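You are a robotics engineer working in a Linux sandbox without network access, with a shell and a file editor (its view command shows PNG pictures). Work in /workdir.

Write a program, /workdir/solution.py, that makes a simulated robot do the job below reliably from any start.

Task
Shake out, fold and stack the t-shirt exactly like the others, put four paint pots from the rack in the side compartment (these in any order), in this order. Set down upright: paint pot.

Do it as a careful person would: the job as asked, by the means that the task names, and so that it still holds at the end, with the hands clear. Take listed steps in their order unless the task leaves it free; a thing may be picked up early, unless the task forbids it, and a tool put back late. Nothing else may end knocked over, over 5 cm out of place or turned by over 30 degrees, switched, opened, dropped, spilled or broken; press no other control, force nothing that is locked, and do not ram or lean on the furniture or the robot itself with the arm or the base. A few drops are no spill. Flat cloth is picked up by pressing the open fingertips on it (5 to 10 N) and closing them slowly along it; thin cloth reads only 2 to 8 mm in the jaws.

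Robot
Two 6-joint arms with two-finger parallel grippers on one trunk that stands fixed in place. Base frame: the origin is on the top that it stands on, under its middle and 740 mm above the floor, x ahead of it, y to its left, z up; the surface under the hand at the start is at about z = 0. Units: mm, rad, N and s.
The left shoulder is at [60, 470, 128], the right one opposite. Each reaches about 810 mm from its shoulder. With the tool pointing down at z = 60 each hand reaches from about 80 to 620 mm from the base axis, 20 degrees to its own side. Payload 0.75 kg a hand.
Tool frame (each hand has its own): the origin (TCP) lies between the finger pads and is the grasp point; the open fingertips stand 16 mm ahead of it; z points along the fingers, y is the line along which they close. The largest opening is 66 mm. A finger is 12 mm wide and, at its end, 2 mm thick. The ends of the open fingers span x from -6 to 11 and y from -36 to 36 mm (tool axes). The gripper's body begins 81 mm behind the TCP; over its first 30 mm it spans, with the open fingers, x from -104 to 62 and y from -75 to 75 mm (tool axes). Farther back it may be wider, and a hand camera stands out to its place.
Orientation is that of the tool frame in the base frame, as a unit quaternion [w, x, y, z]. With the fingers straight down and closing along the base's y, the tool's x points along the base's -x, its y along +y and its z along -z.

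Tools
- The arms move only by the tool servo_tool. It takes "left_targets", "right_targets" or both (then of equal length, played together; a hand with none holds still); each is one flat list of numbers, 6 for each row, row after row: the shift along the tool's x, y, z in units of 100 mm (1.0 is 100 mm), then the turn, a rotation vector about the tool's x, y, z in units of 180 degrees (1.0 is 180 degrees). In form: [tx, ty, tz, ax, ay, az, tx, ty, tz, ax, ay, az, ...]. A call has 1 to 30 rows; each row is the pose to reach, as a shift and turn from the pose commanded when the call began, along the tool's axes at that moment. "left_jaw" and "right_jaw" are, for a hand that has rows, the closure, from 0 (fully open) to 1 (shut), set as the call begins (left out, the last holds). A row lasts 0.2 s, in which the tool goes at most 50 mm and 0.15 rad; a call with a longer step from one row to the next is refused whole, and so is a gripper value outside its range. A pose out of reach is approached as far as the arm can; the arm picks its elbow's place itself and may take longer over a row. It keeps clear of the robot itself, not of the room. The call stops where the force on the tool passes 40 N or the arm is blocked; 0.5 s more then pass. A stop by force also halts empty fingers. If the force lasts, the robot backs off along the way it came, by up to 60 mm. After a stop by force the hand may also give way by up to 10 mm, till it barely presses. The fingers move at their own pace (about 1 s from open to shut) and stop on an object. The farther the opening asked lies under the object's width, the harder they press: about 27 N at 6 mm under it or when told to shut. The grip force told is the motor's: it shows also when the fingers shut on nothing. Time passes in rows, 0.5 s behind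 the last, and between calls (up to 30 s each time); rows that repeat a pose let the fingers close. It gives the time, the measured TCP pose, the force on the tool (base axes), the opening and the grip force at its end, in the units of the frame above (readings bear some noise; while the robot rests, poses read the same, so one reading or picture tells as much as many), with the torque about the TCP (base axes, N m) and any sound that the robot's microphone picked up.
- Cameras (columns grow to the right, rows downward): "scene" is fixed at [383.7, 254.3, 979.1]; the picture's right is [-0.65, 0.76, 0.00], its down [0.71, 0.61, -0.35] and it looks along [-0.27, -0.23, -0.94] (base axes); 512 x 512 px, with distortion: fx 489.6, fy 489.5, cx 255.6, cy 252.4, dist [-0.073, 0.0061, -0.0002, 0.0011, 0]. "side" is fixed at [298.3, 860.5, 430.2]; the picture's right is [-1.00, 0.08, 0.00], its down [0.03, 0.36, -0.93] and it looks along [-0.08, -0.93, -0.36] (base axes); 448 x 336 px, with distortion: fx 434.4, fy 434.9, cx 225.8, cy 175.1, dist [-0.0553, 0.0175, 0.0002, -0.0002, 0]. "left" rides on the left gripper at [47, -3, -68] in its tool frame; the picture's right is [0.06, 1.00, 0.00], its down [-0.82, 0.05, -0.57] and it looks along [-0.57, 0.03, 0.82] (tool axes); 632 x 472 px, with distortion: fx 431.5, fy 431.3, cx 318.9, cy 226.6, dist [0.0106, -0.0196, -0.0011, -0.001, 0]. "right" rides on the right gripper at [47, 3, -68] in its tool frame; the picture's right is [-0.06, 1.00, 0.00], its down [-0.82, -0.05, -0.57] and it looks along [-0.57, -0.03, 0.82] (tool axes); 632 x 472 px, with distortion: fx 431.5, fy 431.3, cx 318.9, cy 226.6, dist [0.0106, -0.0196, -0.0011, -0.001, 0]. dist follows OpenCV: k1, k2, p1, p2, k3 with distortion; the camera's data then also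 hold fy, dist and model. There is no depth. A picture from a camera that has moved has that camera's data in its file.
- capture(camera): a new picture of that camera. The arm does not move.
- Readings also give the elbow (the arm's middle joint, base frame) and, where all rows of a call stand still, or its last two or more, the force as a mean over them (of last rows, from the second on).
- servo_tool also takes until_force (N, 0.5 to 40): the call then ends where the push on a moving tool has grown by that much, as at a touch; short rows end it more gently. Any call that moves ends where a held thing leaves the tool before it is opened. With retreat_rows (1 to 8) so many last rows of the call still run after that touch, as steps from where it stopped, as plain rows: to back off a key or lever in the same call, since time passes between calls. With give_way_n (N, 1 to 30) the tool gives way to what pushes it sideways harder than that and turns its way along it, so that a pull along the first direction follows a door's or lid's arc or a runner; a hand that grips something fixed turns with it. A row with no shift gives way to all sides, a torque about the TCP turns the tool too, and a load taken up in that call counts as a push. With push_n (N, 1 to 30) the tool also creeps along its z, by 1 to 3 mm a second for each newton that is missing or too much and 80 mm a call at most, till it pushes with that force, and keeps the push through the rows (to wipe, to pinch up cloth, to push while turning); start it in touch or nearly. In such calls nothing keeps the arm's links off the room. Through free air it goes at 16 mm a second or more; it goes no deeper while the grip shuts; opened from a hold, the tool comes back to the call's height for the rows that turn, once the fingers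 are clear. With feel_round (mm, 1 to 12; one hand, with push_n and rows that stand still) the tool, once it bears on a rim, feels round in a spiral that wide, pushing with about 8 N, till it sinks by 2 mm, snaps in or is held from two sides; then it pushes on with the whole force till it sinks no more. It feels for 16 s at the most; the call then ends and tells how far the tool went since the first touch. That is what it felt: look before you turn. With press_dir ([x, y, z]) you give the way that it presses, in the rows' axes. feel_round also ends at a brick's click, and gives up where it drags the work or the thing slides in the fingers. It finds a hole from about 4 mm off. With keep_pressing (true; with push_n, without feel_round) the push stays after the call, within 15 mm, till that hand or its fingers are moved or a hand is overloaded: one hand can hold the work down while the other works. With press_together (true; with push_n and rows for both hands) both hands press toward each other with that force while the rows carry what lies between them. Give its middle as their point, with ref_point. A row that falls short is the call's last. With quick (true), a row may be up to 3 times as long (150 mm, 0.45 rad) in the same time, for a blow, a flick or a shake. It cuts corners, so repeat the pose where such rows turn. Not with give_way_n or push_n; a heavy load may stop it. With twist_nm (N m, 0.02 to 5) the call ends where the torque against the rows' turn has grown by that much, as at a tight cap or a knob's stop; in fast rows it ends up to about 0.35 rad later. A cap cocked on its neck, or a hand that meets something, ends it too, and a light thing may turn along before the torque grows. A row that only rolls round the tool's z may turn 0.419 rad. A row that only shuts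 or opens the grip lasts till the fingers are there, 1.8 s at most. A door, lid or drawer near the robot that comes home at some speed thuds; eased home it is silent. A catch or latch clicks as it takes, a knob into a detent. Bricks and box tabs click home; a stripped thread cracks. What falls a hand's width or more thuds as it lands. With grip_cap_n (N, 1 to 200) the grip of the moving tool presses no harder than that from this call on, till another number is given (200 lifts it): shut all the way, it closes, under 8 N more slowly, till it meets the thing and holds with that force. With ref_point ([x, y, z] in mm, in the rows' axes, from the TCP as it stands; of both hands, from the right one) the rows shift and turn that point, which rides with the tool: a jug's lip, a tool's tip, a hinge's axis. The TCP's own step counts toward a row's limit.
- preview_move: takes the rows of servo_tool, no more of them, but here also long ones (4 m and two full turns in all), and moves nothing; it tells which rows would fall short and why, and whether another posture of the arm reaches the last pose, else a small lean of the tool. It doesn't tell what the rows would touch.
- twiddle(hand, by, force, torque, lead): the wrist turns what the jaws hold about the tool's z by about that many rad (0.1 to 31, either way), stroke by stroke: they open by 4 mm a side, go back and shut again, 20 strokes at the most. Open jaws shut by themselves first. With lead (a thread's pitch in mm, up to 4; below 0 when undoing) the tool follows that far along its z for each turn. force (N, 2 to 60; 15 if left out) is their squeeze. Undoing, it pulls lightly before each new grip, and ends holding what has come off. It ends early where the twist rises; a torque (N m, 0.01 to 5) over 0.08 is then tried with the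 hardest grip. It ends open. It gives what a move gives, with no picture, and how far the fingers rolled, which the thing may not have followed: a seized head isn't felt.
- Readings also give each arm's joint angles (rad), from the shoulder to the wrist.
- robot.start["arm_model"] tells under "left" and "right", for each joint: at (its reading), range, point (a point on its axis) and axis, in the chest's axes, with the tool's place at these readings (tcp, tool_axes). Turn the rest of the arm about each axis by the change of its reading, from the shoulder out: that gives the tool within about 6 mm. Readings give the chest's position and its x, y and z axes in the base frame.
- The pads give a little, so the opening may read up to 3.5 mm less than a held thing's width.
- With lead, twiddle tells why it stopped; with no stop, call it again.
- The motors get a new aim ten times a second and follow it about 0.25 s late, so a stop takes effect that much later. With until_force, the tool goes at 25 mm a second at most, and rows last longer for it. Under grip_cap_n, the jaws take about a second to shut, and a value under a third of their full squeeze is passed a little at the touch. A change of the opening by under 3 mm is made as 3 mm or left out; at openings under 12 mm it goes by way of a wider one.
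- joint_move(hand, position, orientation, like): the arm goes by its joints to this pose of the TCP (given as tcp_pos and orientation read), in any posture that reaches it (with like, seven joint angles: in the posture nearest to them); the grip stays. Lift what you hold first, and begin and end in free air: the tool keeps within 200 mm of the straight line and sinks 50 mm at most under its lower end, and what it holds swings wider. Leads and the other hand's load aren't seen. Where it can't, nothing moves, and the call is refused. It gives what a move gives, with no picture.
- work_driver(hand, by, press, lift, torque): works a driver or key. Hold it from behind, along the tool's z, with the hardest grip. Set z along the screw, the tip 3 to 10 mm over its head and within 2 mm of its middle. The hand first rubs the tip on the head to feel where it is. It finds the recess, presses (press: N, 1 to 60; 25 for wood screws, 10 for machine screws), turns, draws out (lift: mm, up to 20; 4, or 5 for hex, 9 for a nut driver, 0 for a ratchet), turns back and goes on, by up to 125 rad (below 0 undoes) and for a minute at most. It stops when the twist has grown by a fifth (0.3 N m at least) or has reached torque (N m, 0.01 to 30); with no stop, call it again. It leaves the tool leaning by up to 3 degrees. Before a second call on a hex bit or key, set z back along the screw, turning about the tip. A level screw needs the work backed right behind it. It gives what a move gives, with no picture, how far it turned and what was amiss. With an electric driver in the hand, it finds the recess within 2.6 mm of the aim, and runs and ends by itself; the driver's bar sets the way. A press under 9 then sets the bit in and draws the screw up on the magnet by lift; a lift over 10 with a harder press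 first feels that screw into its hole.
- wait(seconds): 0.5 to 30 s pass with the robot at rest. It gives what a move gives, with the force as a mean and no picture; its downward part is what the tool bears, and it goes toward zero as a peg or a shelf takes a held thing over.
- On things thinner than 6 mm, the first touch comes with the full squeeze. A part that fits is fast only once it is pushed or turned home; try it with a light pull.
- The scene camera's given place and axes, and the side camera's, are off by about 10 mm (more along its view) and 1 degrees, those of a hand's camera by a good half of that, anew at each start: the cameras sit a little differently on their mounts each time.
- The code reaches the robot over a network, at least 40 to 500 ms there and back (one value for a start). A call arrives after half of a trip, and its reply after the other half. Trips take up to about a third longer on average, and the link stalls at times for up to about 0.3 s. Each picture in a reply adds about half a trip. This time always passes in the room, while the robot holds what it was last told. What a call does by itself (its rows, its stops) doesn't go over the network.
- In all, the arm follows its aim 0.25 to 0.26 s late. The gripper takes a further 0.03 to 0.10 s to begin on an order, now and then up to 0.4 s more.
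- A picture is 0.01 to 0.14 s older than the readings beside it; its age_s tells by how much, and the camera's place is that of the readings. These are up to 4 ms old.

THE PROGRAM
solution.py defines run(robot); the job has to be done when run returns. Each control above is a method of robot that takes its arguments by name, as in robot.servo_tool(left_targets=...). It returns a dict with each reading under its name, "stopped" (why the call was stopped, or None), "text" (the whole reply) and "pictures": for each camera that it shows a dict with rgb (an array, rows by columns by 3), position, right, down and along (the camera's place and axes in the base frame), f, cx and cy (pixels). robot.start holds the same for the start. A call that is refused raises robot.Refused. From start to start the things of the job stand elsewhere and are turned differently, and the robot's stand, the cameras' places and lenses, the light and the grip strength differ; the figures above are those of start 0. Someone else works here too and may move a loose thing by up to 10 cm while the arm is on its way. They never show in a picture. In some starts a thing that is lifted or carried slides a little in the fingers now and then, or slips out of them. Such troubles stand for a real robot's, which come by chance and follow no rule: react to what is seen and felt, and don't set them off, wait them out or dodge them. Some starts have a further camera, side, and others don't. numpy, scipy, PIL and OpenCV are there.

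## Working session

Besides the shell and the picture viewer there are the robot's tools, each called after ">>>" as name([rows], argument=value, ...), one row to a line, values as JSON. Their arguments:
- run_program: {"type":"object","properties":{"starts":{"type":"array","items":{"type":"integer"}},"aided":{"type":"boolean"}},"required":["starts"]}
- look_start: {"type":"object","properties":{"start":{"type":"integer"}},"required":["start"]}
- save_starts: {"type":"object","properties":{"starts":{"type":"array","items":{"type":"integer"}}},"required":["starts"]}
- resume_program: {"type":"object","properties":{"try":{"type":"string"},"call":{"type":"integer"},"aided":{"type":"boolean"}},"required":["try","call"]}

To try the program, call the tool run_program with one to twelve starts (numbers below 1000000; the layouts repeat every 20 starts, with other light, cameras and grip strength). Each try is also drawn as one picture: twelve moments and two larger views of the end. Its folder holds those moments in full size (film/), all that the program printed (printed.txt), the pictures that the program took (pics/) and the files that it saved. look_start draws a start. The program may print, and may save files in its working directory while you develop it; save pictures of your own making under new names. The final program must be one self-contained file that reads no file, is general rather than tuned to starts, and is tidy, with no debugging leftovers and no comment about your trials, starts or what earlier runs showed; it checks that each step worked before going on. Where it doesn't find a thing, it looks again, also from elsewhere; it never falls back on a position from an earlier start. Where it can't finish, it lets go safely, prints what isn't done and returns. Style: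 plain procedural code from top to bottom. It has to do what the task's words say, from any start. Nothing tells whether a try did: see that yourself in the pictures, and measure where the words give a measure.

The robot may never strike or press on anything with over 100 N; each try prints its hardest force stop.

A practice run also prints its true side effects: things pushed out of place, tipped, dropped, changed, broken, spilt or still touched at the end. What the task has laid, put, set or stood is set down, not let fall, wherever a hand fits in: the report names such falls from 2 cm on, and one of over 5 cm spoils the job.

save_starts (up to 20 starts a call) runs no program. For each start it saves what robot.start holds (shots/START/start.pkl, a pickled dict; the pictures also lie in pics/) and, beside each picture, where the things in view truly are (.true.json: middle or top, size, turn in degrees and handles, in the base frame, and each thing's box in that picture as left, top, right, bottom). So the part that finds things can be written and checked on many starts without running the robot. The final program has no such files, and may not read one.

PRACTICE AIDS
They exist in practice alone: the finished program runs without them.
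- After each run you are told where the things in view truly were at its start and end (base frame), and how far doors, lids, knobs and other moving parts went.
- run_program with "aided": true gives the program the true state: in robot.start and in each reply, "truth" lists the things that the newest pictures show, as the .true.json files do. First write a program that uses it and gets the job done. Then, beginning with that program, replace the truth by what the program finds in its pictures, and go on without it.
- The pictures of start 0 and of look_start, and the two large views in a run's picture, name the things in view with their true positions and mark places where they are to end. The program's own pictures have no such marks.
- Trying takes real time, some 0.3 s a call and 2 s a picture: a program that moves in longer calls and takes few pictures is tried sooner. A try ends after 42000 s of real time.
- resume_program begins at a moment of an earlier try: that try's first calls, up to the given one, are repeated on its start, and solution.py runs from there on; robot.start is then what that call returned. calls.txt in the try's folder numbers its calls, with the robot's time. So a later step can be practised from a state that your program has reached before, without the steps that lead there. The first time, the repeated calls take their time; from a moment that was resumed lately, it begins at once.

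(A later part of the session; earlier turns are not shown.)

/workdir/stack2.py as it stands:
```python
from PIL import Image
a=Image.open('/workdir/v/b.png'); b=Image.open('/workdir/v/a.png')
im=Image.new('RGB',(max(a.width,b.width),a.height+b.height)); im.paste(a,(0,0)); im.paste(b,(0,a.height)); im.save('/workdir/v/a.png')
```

View /workdir/v/b.png

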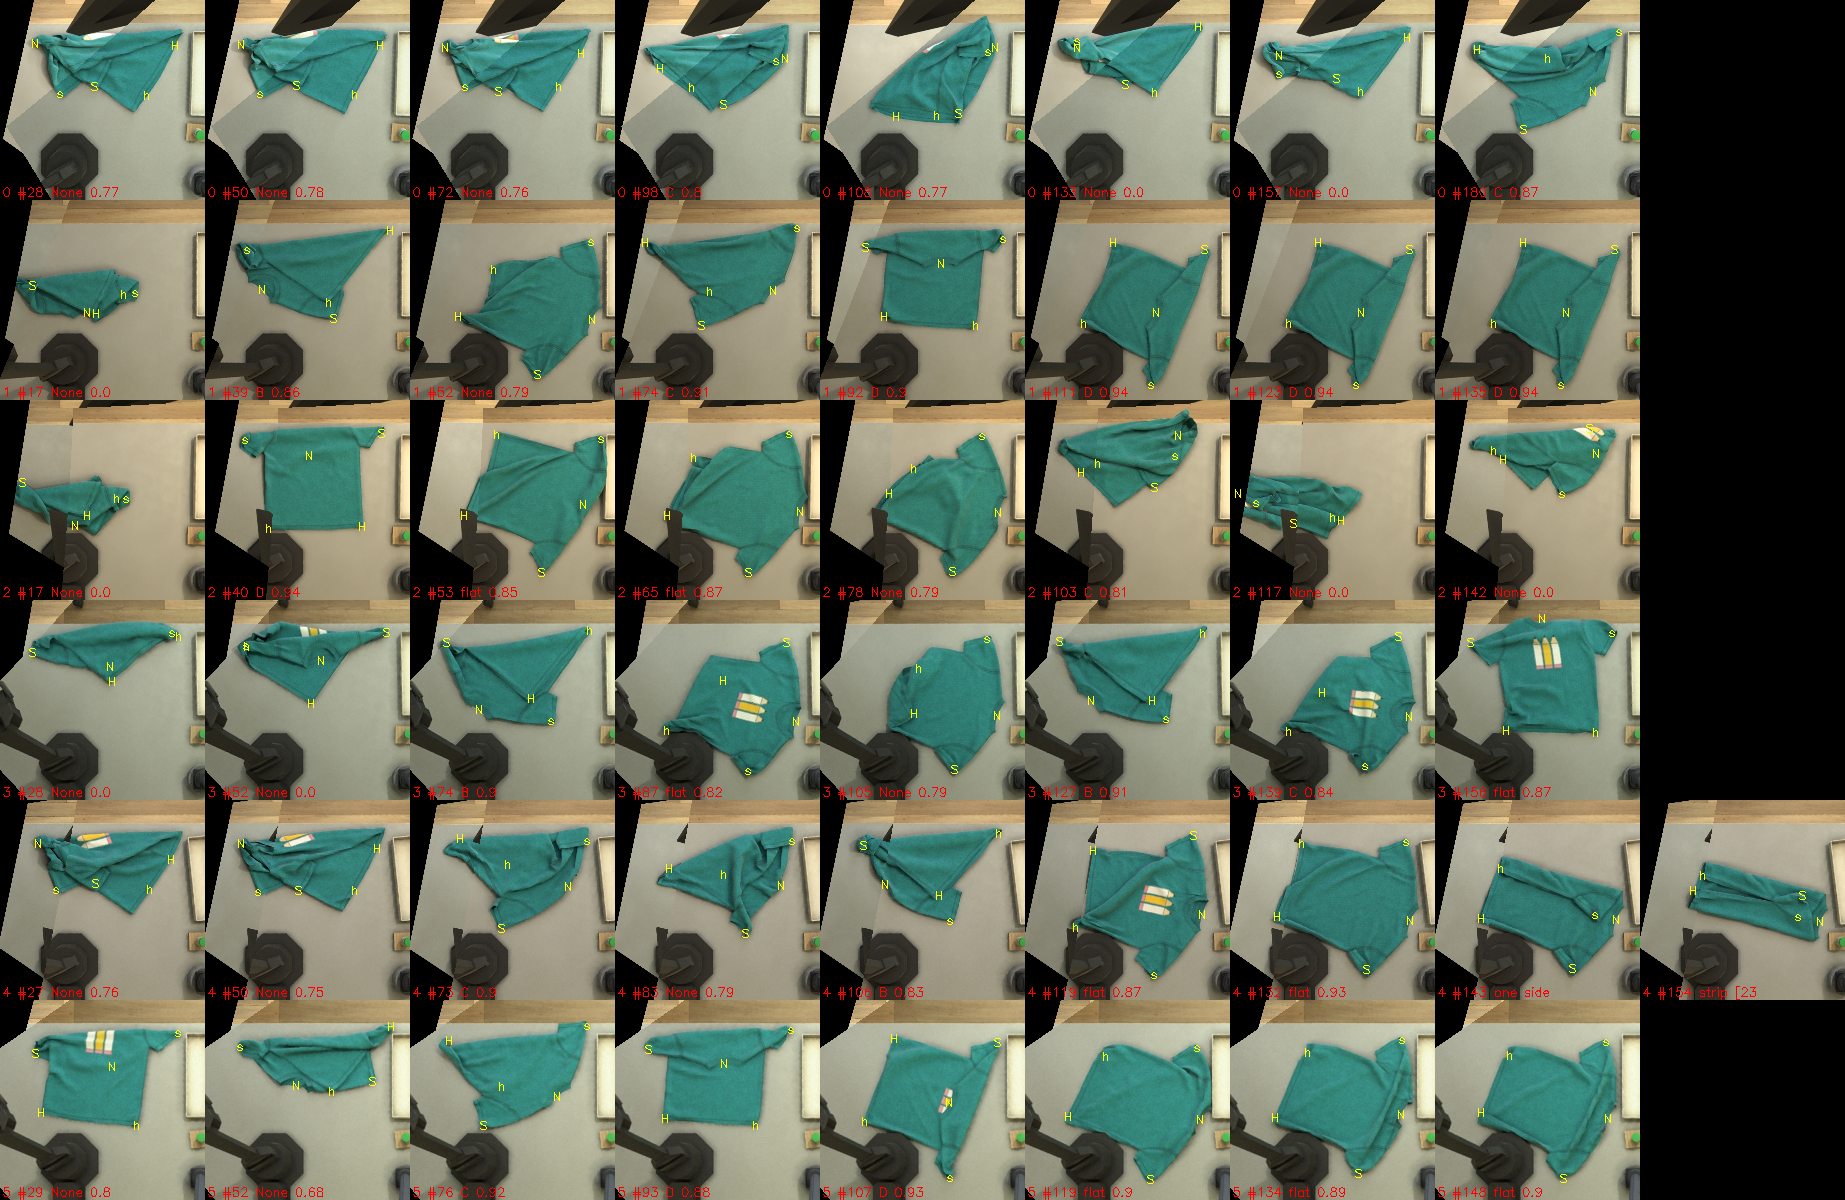

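View /workdir/v/a.png

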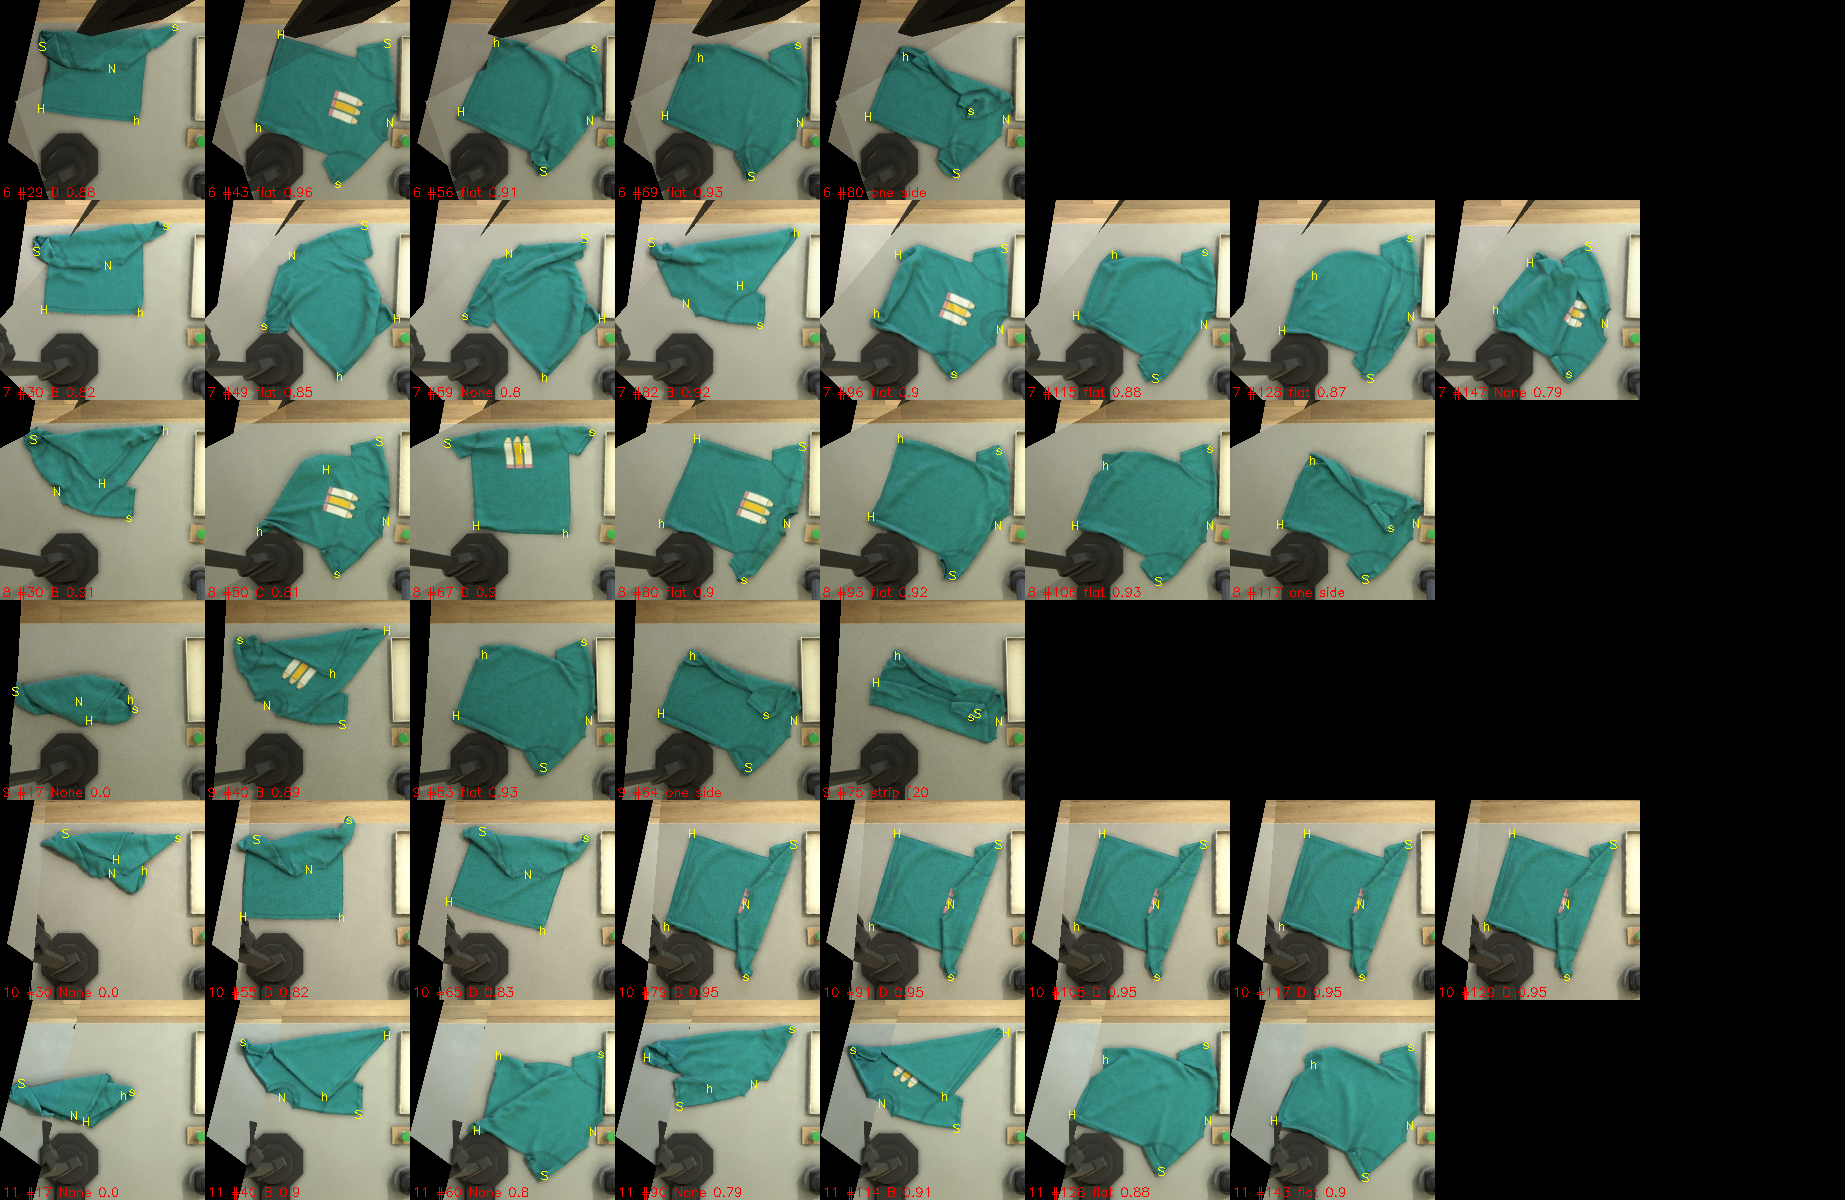

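```bash
cd /workdir && grep -h -o ".\{200\}out of reach.\{250\}" runs/011_start*/text.txt | head -4; echo; grep -h "out of reach" runs/0[123]*/text.txt | cut -c1-330 | awk 'NR%3==0' | head -12; echo; for i in 3 5 8; do awk '/POTS/{p=1} p&&/^#[0-9]+\[/{match($0,/\[([0-9]+)s\]/,a); s+=a[1]} !p&&/^#[0-9]+\[/{match($0,/\[([0-9]+)s\]/,a); c+=a[1]} END{print c, s}' runs/011_start$i/log.txt; done; cut -c1-170 runs/031_start8/log.txt | tail -42
```

```text
left hand out of reach, approached as far as the arm can: row 28 (row 28: the arm would meet the robot's body; short by 15.0 mm and 0.0 rad)
left hand out of reach, approached as far as the arm can: row 1 (row 1: the arm would meet the robot's body; short by 8.0 mm and 0.0 rad)
left hand out of reach, approached as far as the arm can: row 1 (row 1: the arm would meet the robot's body; short by 9.0 mm and 0.0 rad)
left hand out of reach, approached as far as the arm can: row 29 (row 29: the arm would meet the robot's body; short by 5.0 mm and 0.0 rad)
left hand out of reach, approached as far as the arm can: row 22 (row 22: the arm would meet the robot's body; short by 15.0 mm and 0.0 rad)

3883 355
3353 412
3250 560
#1[3s] joint t=175.2  | l [402 658 341] e=[ 2 -2  1] F=[-11  -7 -10] w=66.0 | r [ 279 -425  279] e=[0 0 0] F=[ 2  1 -2] w=66.0
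#2[1s] joint t=176.1  | l [402 659 341] e=[ 2 -1  1] F=[-10  -6 -10] w=66.0 | r [ 280 -428  280] e=[0 2 0] F=[5 2 4] w=66.0
#3 cap scene TRUE [[437, 446, 2], [404, 91, 6], [331, 134, 9], [403, 474, 4]] [437, 254, 2] 0.49 25.0
BOX [ 370.2 -152.6   -1.1] pile [ 373.2 -199.6    0.1] wall 18.39
#4 cap scene TRUE [[437, 446, 2], [404, 91, 6], [331, 134, 9], [403, 474, 4]] [437, 254, 2] 0.49 25.0
#5 cap left TRUE [[437, 446, 2], [404, 91, 6], [331, 134, 9], [403, 474, 4]] [437, 254, 2] 0.49 25.0
   fits {'flat': 0.55, 'by the sleeves': 0.64, 'by sleeve +1': 0.72, 'by sleeve -1': 0.75}
ROUND None 0.75 [429.7 236.4 165.3] 88248.0
#6 cap scene TRUE [[437, 446, 2], [404, 91, 6], [331, 134, 9], [403, 474, 4]] [437, 254, 2] 0.49 25.0
#7 cap left TRUE [[437, 446, 2], [404, 91, 6], [331, 134, 9], [403, 474, 4]] [437, 254, 2] 0.49 25.0
  half [201.4 297.7 172.7] True [-176.6  177.4 -186.8  201.2 -199.3  230.9 -177.6  180.6] [-228.1   -1.8 -228.2   -0.2 -242.2    1.  -240.     0.9 -248.2    0.6 -225.8   
#8[4s] servo t=184.7  | l [393 160  54] e=[-1  4 13] F=[ 1 -1  3] w=46.0 | r [207 196  54] e=[ 0 -3 13] F=[0 1 4] w=27.9
#9 cap scene TRUE [[437, 446, 2], [404, 91, 6], [331, 134, 9], [403, 474, 4]] [437, 254, 2] 0.49 25.0
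   changed 0.0
#10[5s] servo t=186.1  | l [396 156  19] e=[ 1  4 15] F=[1 0 8] w=46.2 | r [208 199  16] e=[ 1 -4 15] F=[ 0 -1  6] w=27.9
   press ('right', [0.9, -0.6, -3.0], 2.1) ('left', [1.6, -0.1, -0.4], 4.7)
#11[8s] servo t=187.0  | l [396 156  18] e=[ 0  4 14] F=[0 0 9] w=46.2 | r [208 201  16] e=[ 2 -2 22] F=[ -4 -18   6] w=27.7
   press ('right', [1.3, 1.5, -3.2], 2.8) ('left', [1.5, -0.1, -0.5], 5.7)
#12[7s] servo t=187.9  | l [396 156  18] e=[ 0  4 14] F=[1 0 8] w=46.2 | r [209 203  16] e=[ 2  1 29] F=[-2 -7 10] w=27.7
   press ('right', [1.8, 3.9, -3.0], 6.5) ('left', [1.5, 0.0, -0.6], 5.5)
#13[19s] servo t=189.5  | l [386 153  18] e=[-1 -1 14] F=[ 0 -1 10] w=5.5 | r [208 204  15] e=[ 2  1 28] F=[ -2 -11   9] w=3.1
#14[14s] servo t=190.4  | l [387 153  19] e=[-1 -1 15] F=[ 0 -1 10] w=4.4 | r [208 204  15] e=[ 2  1 28] F=[ -2 -10   9] w=3.1
  P hold -113 [208.7 210.1] [394.7 158.9] 196 186
#15[69s] servo t=195.8  | l [372 232 447] e=[ 8 -1 -3] F=[ 5 -2  4] w=4.0 | r [334  52 443] e=[ 4 12 -7] F=[ 0  0 -5] w=2.2
#16[17s] servo t=197.5  | l [368 233 447] e=[ 4  0 -3] F=[ -8   7 -15] w=4.0 | r [331  44 456] e=[1 4 6] F=[ -8 -13 -13] w=2.2
#17[45s] servo t=201.3  | l [296   5 447] e=[6 0 2] F=[ -6  12 -13] w=3.7 | r [483   7 454] e=[-3  7  9] F=[-5 -3  0] w=2.2
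#18 cap scene TRUE [[332, 26, 198], [293, -3, 393], [344, 0, 393], [361, -56, 117]] [268, -20, 386] 0.11 465.0
#20[27s] servo t=203.9  | l [300 -82 383] e=[ 5  0 11] F=[ 2 -2  5] w=3.7 | r [ 481 -140  398] e=[ 4  6 -2] F=[3 3 0] w=2.2
#21 cap scene TRUE [[340, -76, 130], [300, -81, 330], [345, -101, 325], [335, -151, 51]] [268, -95, 323] 0.11 401.0
#23[35s] servo t=206.9  | l [ 298 -266  206] e=[ 4  0 -3] F=[-8 23 -2] w=3.5 | r [ 472 -336  251] e=[ 1  1 -2] F=[12  4  4] w=2.2
#24 cap scene TRUE [[332, -205, 71], [309, -261, 156], [363, -298, 99], [340, -166, 51]] [260, -302, 170] 0.17 242.0
#26[77s] servo t=210.3  | l [ 287 -109   84] e=[ 0  5 11] F=[-3  9  0] w=3.5 | r [ 483 -122   84] e=[-1 -4 11] F=[0 1 2] w=2.2
#27 cap scene TRUE [[322, -174, 55], [296, -136, 54], [361, -206, 75], [339, -166, 47]] [252, -178, 47] 0.26 97.0
#29[78s] servo t=216.5  | l [ 287 -109   80] e=[-1  6  7] F=[0 0 0] w=30.6 | r [ 481 -123   79] e=[-3 -4  6] F=[-11  -8  -1] w=30.1
#30[17s] servo t=218.2  | l [ 286 -103  210] e=[ 2  1 -7] F=[ 0  3 -5] w=30.6 | r [ 487 -118  210] e=[ 3  0 -8] F=[16 12  6] w=30.4
#31[5s] servo t=224.3  | l [400 658 340] e=[ 0 -2  0] F=[-11  -6 -10] w=66.0 | r [ 282 -428  280] e=[2 2 0] F=[5 1 4] w=66.0
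#32 cap scene TRUE [[323, -175, 56], [298, -142, 51], [361, -208, 75], [339, -166, 47]] [251, -179, 46] 0.26 95.0
#34[2s] servo t=226.8  | l [401 658 341] e=[ 1 -2  1] F=[-6 -4 -6] w=66.0 | r [ 200 -201  332] e=[ 0 -1  2] F=[-2 -7 -6] w=66.0
#35 cap right TRUE [[323, -175, 56], [298, -142, 51], [361, -208, 75], [339, -166, 47]] [251, -179, 46] 0.26 95.0
```

```bash
cd /workdir && cat data.py half.py fin.py last.sh dry.py; grep -h "  half" runs/02[4-9]*/log.txt runs/03*/log.txt
```

```text
import json,glob,os,numpy as np,tools
def arr(c):
    for k in('position','right','down','along'): c[k]=np.array(c[k],float)
    return c
def shots(run):
    """[(camera, picture, truth)] in order of capture"""
    fs=[f for f in sorted(glob.glob(f'/workdir/runs/{run}/pics/*.png'))]
    T=[json.loads(l) for l in open(f'/workdir/runs/{run}/truth.jsonl')]
    fs=fs[len(fs)-len(T):]
    return [(t[0],f[:-4],t[1]) for f,t in zip(fs,T)]
def get(f): return arr(tools.load(f))
def pairs(run):
    S=shots(run); return [(a[1],b[1],a[2]) for a,b in zip(S,S[1:]) if a[0]=='scene' and b[0]=='left' and abs(json.load(open(b[1]+'.json'))['position'][1]-690)<60]
def tee(T): 
    t=[x for x in T or [] if 'own_corners' in x]; return t[0] if t else None
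"""python half.py RUN:NNN ... : top views of a scene picture"""
import sys,numpy as np,cv2,main as M,os; from tools import tile,save; from data import get
MM=float(os.environ.get('MM',.8)); x0,x1,y0,y1=[float(v) for v in os.environ.get('R','150,520,60,540').split(',')]
X,Y=np.meshgrid(np.arange(x1,x0,-MM),np.arange(y1,y0,-MM),indexing='ij'); P=M.at_height(np.stack([X,Y],-1),float(os.environ.get('Z',6))); ims=[]
for a in sys.argv[1:]:
    run,n=a.split(':'); import glob; f=glob.glob(f'runs/{run}/pics/{n}_*.png')[0]; c=get(f[:-4])
    if 'scene' in f: c=M.corrected(c,np.load(f'runs/{run}/fix.npy'))
    uv=M.project(c,P).astype(np.float32); im=cv2.remap(c['rgb'],uv[...,0],uv[...,1],cv2.INTER_CUBIC); im=np.uint8(np.clip(im*1.25,0,255))
    for x in range(0,700,50):
        for y in range(-500,700,50): cv2.circle(im,(int((y1-y)/MM),int((x1-x)/MM)),2 if x%100==0 and y%100==0 else 1,(255,0,0),-1)
    cv2.putText(im,a,(2,12),0,.5,(255,0,0),1); ims.append(im)
save('v/a.png',tile(ims,int(os.environ.get('W',3))))
"""python fin.py RUN:NNN[:Z] ... : top views of the pile with the true pile outline"""
import sys,numpy as np,cv2,main as M,os,json,glob; from tools import tile,save; from data import get,tee
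MM=float(os.environ.get('MM',.7)); x0,x1,y0,y1=190,560,-380,-10; ims=[]
for a in sys.argv[1:]:
    run,n,*z=a.split(':'); f=glob.glob(f'runs/{run}/pics/{n}_*.png')[0]; c=get(f[:-4]); z=float(z[0]) if z else 60.
    X,Y=np.meshgrid(np.arange(x1,x0,-MM),np.arange(y1,y0,-MM),indexing='ij'); P=M.at_height(np.stack([X,Y],-1),z)
    if 'scene' in f: c=M.corrected(c,np.load(f'runs/{run}/fix.npy'))
    uv=M.project(c,P).astype(np.float32); im=cv2.remap(c['rgb'],uv[...,0],uv[...,1],cv2.INTER_CUBIC); im=np.uint8(np.clip(im*1.25,0,255))
    s=int(run.split('start')[1].split('_')[0]); T=[json.loads(l)[1] for l in open(f'runs/{run}/truth.jsonl')]
    px=lambda p:(int((y1-p[1])/MM),int((x1-p[0])/MM))
    pl=[x for t in T if t for x in t if x.get('name',x.get('what',''))=='folded t-shirt']
    if pl:
        p=max(pl,key=lambda x:x['centre'][2]); fr=np.r_[p['centre'][:2],M.wrap(p['yaw'],90)]
        for m,col in((0,(255,255,0)),(15,(255,0,0))): cv2.polylines(im,[np.int32([px(q) for q in M.placed(fr,(M.PILE_HALF+m)*M.CORNERS)])],True,col,1)
    t=tee(T[-1])
    if t:
        cv2.polylines(im,[np.int32([px(q) for q in t['corners']])],True,(0,0,255),1)
        for p in t['own_corners']+[t['neck']]: cv2.putText(im,f'.{int(p[2])}',(px(p)[0]-2,px(p)[1]+1),0,.4,(255,0,255),1)
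    cv2.putText(im,a,(2,12),0,.5,(255,0,0),1); ims.append(im)
save('v/a.png',tile(ims,int(os.environ.get('W',3))))
R=$1; S=$(ls runs/$R/pics | grep scene.png | tail -1 | cut -d_ -f1); H=$(ls runs/$R/pics | grep right.png | tail -1 | cut -d_ -f1)
python fin.py $R:$S:65 $R:$H:65
"""kinematic dry run: python dry.py RUN CAPINDEX  (fixed truth/pictures from that capture)"""
import sys,os,json,pickle,shutil,numpy as np
from scipy.spatial.transform import Rotation as Rot
sys.path.insert(0,'/workdir'); import tools
run,call=sys.argv[1],sys.argv[2]; s=int(run.split('start')[1].split('_')[0])
def arr(c):
    for k in('position','right','down','along'): c[k]=np.array(c[k])
    return c
class R:
    class Refused(Exception): pass
    def __init__(m):
        m.st=pickle.load(open(f'/workdir/shots/{s}/start.pkl','rb')); m.start=dict(m.st); m.pose={}; m.t=1.
        for h in('left','right'):
            q=m.st[h+'_orientation']; m.pose[h]=(np.array(m.st[h+'_tcp_pos']),Rot.from_quat([*q[1:],q[0]]).as_matrix())
        import glob; fs=sorted(glob.glob(f'/workdir/runs/{run}/pics/*.png'))[4:]
        k=[i for i,f in enumerate(fs) if os.path.basename(f).startswith(call)][0]
        m.truth=[]
        m.pics={c:arr(tools.load([f for f in fs[k:]+fs if f.endswith(c+'.png')][0][:-4])) for c in('scene','left')}
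        m.start['truth']=m.truth; m.start['clock']=1.; m.w={'left':66,'right':66}
    def reply(m):
        r={k:v for k,v in m.st.items() if k not in('pictures','arm_model')}; r.update(clock=m.t,stopped=None,text='',truth=m.truth,pictures={})
        for h,(p,M) in m.pose.items():
            r[h+'_tcp_pos']=list(np.r_[p[:2],max(p[2]-10,18)]); r[h+'_orientation']=list(np.roll(Rot.from_matrix(M).as_quat(),1)); r[h+'_contact_force']=[0,0,max(0,28-p[2])*1.5]; r[h+'_gripper_width']=max(3.5,m.w[h])
        return r
    def servo_tool(m,**a):
        for h in m.pose:
            if h+'_targets' in a:
                rows=np.reshape(a[h+'_targets'],(-1,6)); assert len(rows)<=30; k=3 if a.get('quick') else 1
                P=np.vstack([[0,0,0],rows[:,:3]*100]); Q=Rot.from_rotvec(np.vstack([[0,0,0],rows[:,3:]*np.pi]))
                assert np.linalg.norm(np.diff(P,axis=0),axis=1).max()<=50*k and (Q[:-1].inv()*Q[1:]).magnitude().max()<=.15*k
                p,M=m.pose[h]; m.pose[h]=(p+M@P[-1],M@Q[-1].as_matrix())
                if h+'_jaw' in a: m.w[h]=66*(1-a[h+'_jaw'])
        m.t+=.2*len(rows)+.8; return m.reply()
    def joint_move(m,hand,position,orientation,like=None):
        m.pose[hand]=(np.array(position),Rot.from_quat(np.roll(orientation,-1)).as_matrix()); m.t+=3; return m.reply()
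    def wait(m,seconds): m.t+=seconds; return m.reply()
    def capture(m,camera): r=m.reply(); r['pictures']={camera:m.pics.get(camera,m.pics['left'])}; return r
d=f'/tmp/{sys.argv[3] if len(sys.argv)>3 else 0}_start{s}'; shutil.rmtree(d,ignore_errors=True); os.makedirs(d); os.chdir(d)
r=R(); r.start['clock']=0; import solution; solution.run(r); print('robot time',r.t); print(''.join(l for l in open('log.txt') if not l.startswith('#') and 'press' not in l)[-3000:])
  half [202.5 297.8 172.9] True [-174.   175.  -190.3  198.6 -203.   228.4 -180.9  186. ] [-215.6    1.7 -235.9    0.  -256.7   -0.2 -249.8    0.  -259.2   -0.4 -232.9   -0.2 -215.    -1.4]
  half [240.3 308.3 176.3] False [-180.3  180.9 -198.   202.8 -190.3  162.5 -190.1  160.8] [-211.6   40.8 -218.5   37.6 -221.8   24.6 -220.4  -63.5 -220.3   28.1 -217.7   25.2 -214.8   20. ]
  half [208.5 307.8 173.1] False [-170.2  178.8 -179.2  201.9 -186.4  202.3 -176.7  175.8] [-249.     0.8 -253.7    0.1 -255.9   -2.6 -253.5  -99.7 -249.2   -0.5 -245.3   -0.7 -239.8   -1.9]
  half [208.4 307.5 173.1] False [-168.4  179.1 -178.9  202.1 -186.3  202.7 -176.3  176.2] [-249.9    0.6 -253.9   -0.1 -256.    -2.7 -253.5  -99.8 -249.3   -0.8 -245.3   -0.7 -239.8   -1.2]
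  half [201.4 297.7 172.7] True [-176.6  177.4 -186.8  201.2 -199.3  230.9 -177.6  180.6] [-228.1   -0.4 -228.2   -0.2 -242.2    1.  -240.     0.9 -248.2    0.6 -225.8   -1.  -215.7    0.7]
  half [201.3 297.7 172.6] True [-176.4  177.4 -186.8  201.2 -199.2  231.2 -177.5  180.7] [-228.2   -0.5 -228.3   -0.3 -242.3    0.9 -239.1    0.8 -248.3    0.6 -227.7   -0.  -215.6    0.7]
  half [201.4 297.7 172.7] True [-176.6  177.4 -186.8  201.2 -199.3  230.9 -177.6  180.6] [-228.1   -1.8 -228.2   -0.2 -242.2    1.  -240.     0.9 -248.2    0.6 -225.8   -0.  -215.7    0.7]
  half [201.4 297.7 172.7] True [-176.6  177.4 -186.8  201.2 -199.3  230.9 -177.6  180.6] [-228.1   -1.8 -228.2   -0.2 -242.2    1.  -240.     0.9 -248.2    0.6 -225.8   -0.  -215.7    0.7]
```

```bash
cd /workdir && ls runs/031_start8/pics | tr '\n' ' '; echo; ls runs/025_start8/pics | tr '\n' ' '; python half.py 031_start8:$(ls runs/031_start8/pics | grep scene.png | tail -8 | head -1 | cut -d_ -f1) && cp v/a.png v/b.png && sh last.sh 031_start8 && python stack2.py
```

```text
118_scene.json 118_scene.png 119_scene.json 119_scene.png 120_left.json 120_left.png 121_scene.json 121_scene.png 122_left.json 122_left.png 124_scene.json 124_scene.png 134_scene.json 134_scene.png 135_side.json 135_side.png 137_scene.json 137_scene.png 138_side.json 138_side.png 140_scene.json 140_scene.png 141_side.json 141_side.png 143_scene.json 143_scene.png 144_side.json 144_side.png 149_scene.json 149_scene.png 150_side.json 150_side.png 152_right.json 152_right.png 
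089_left.json 089_left.png 092_scene.json 092_scene.png 093_scene.json 093_scene.png 094_left.json 094_left.png 096_scene.json 096_scene.png 104_scene.json 104_scene.png 105_side.json 105_side.png 107_scene.json 107_scene.png 108_side.json 108_side.png 114_scene.json 114_scene.png 115_left.json 115_left.png 117_scene.json 117_scene.png 
```

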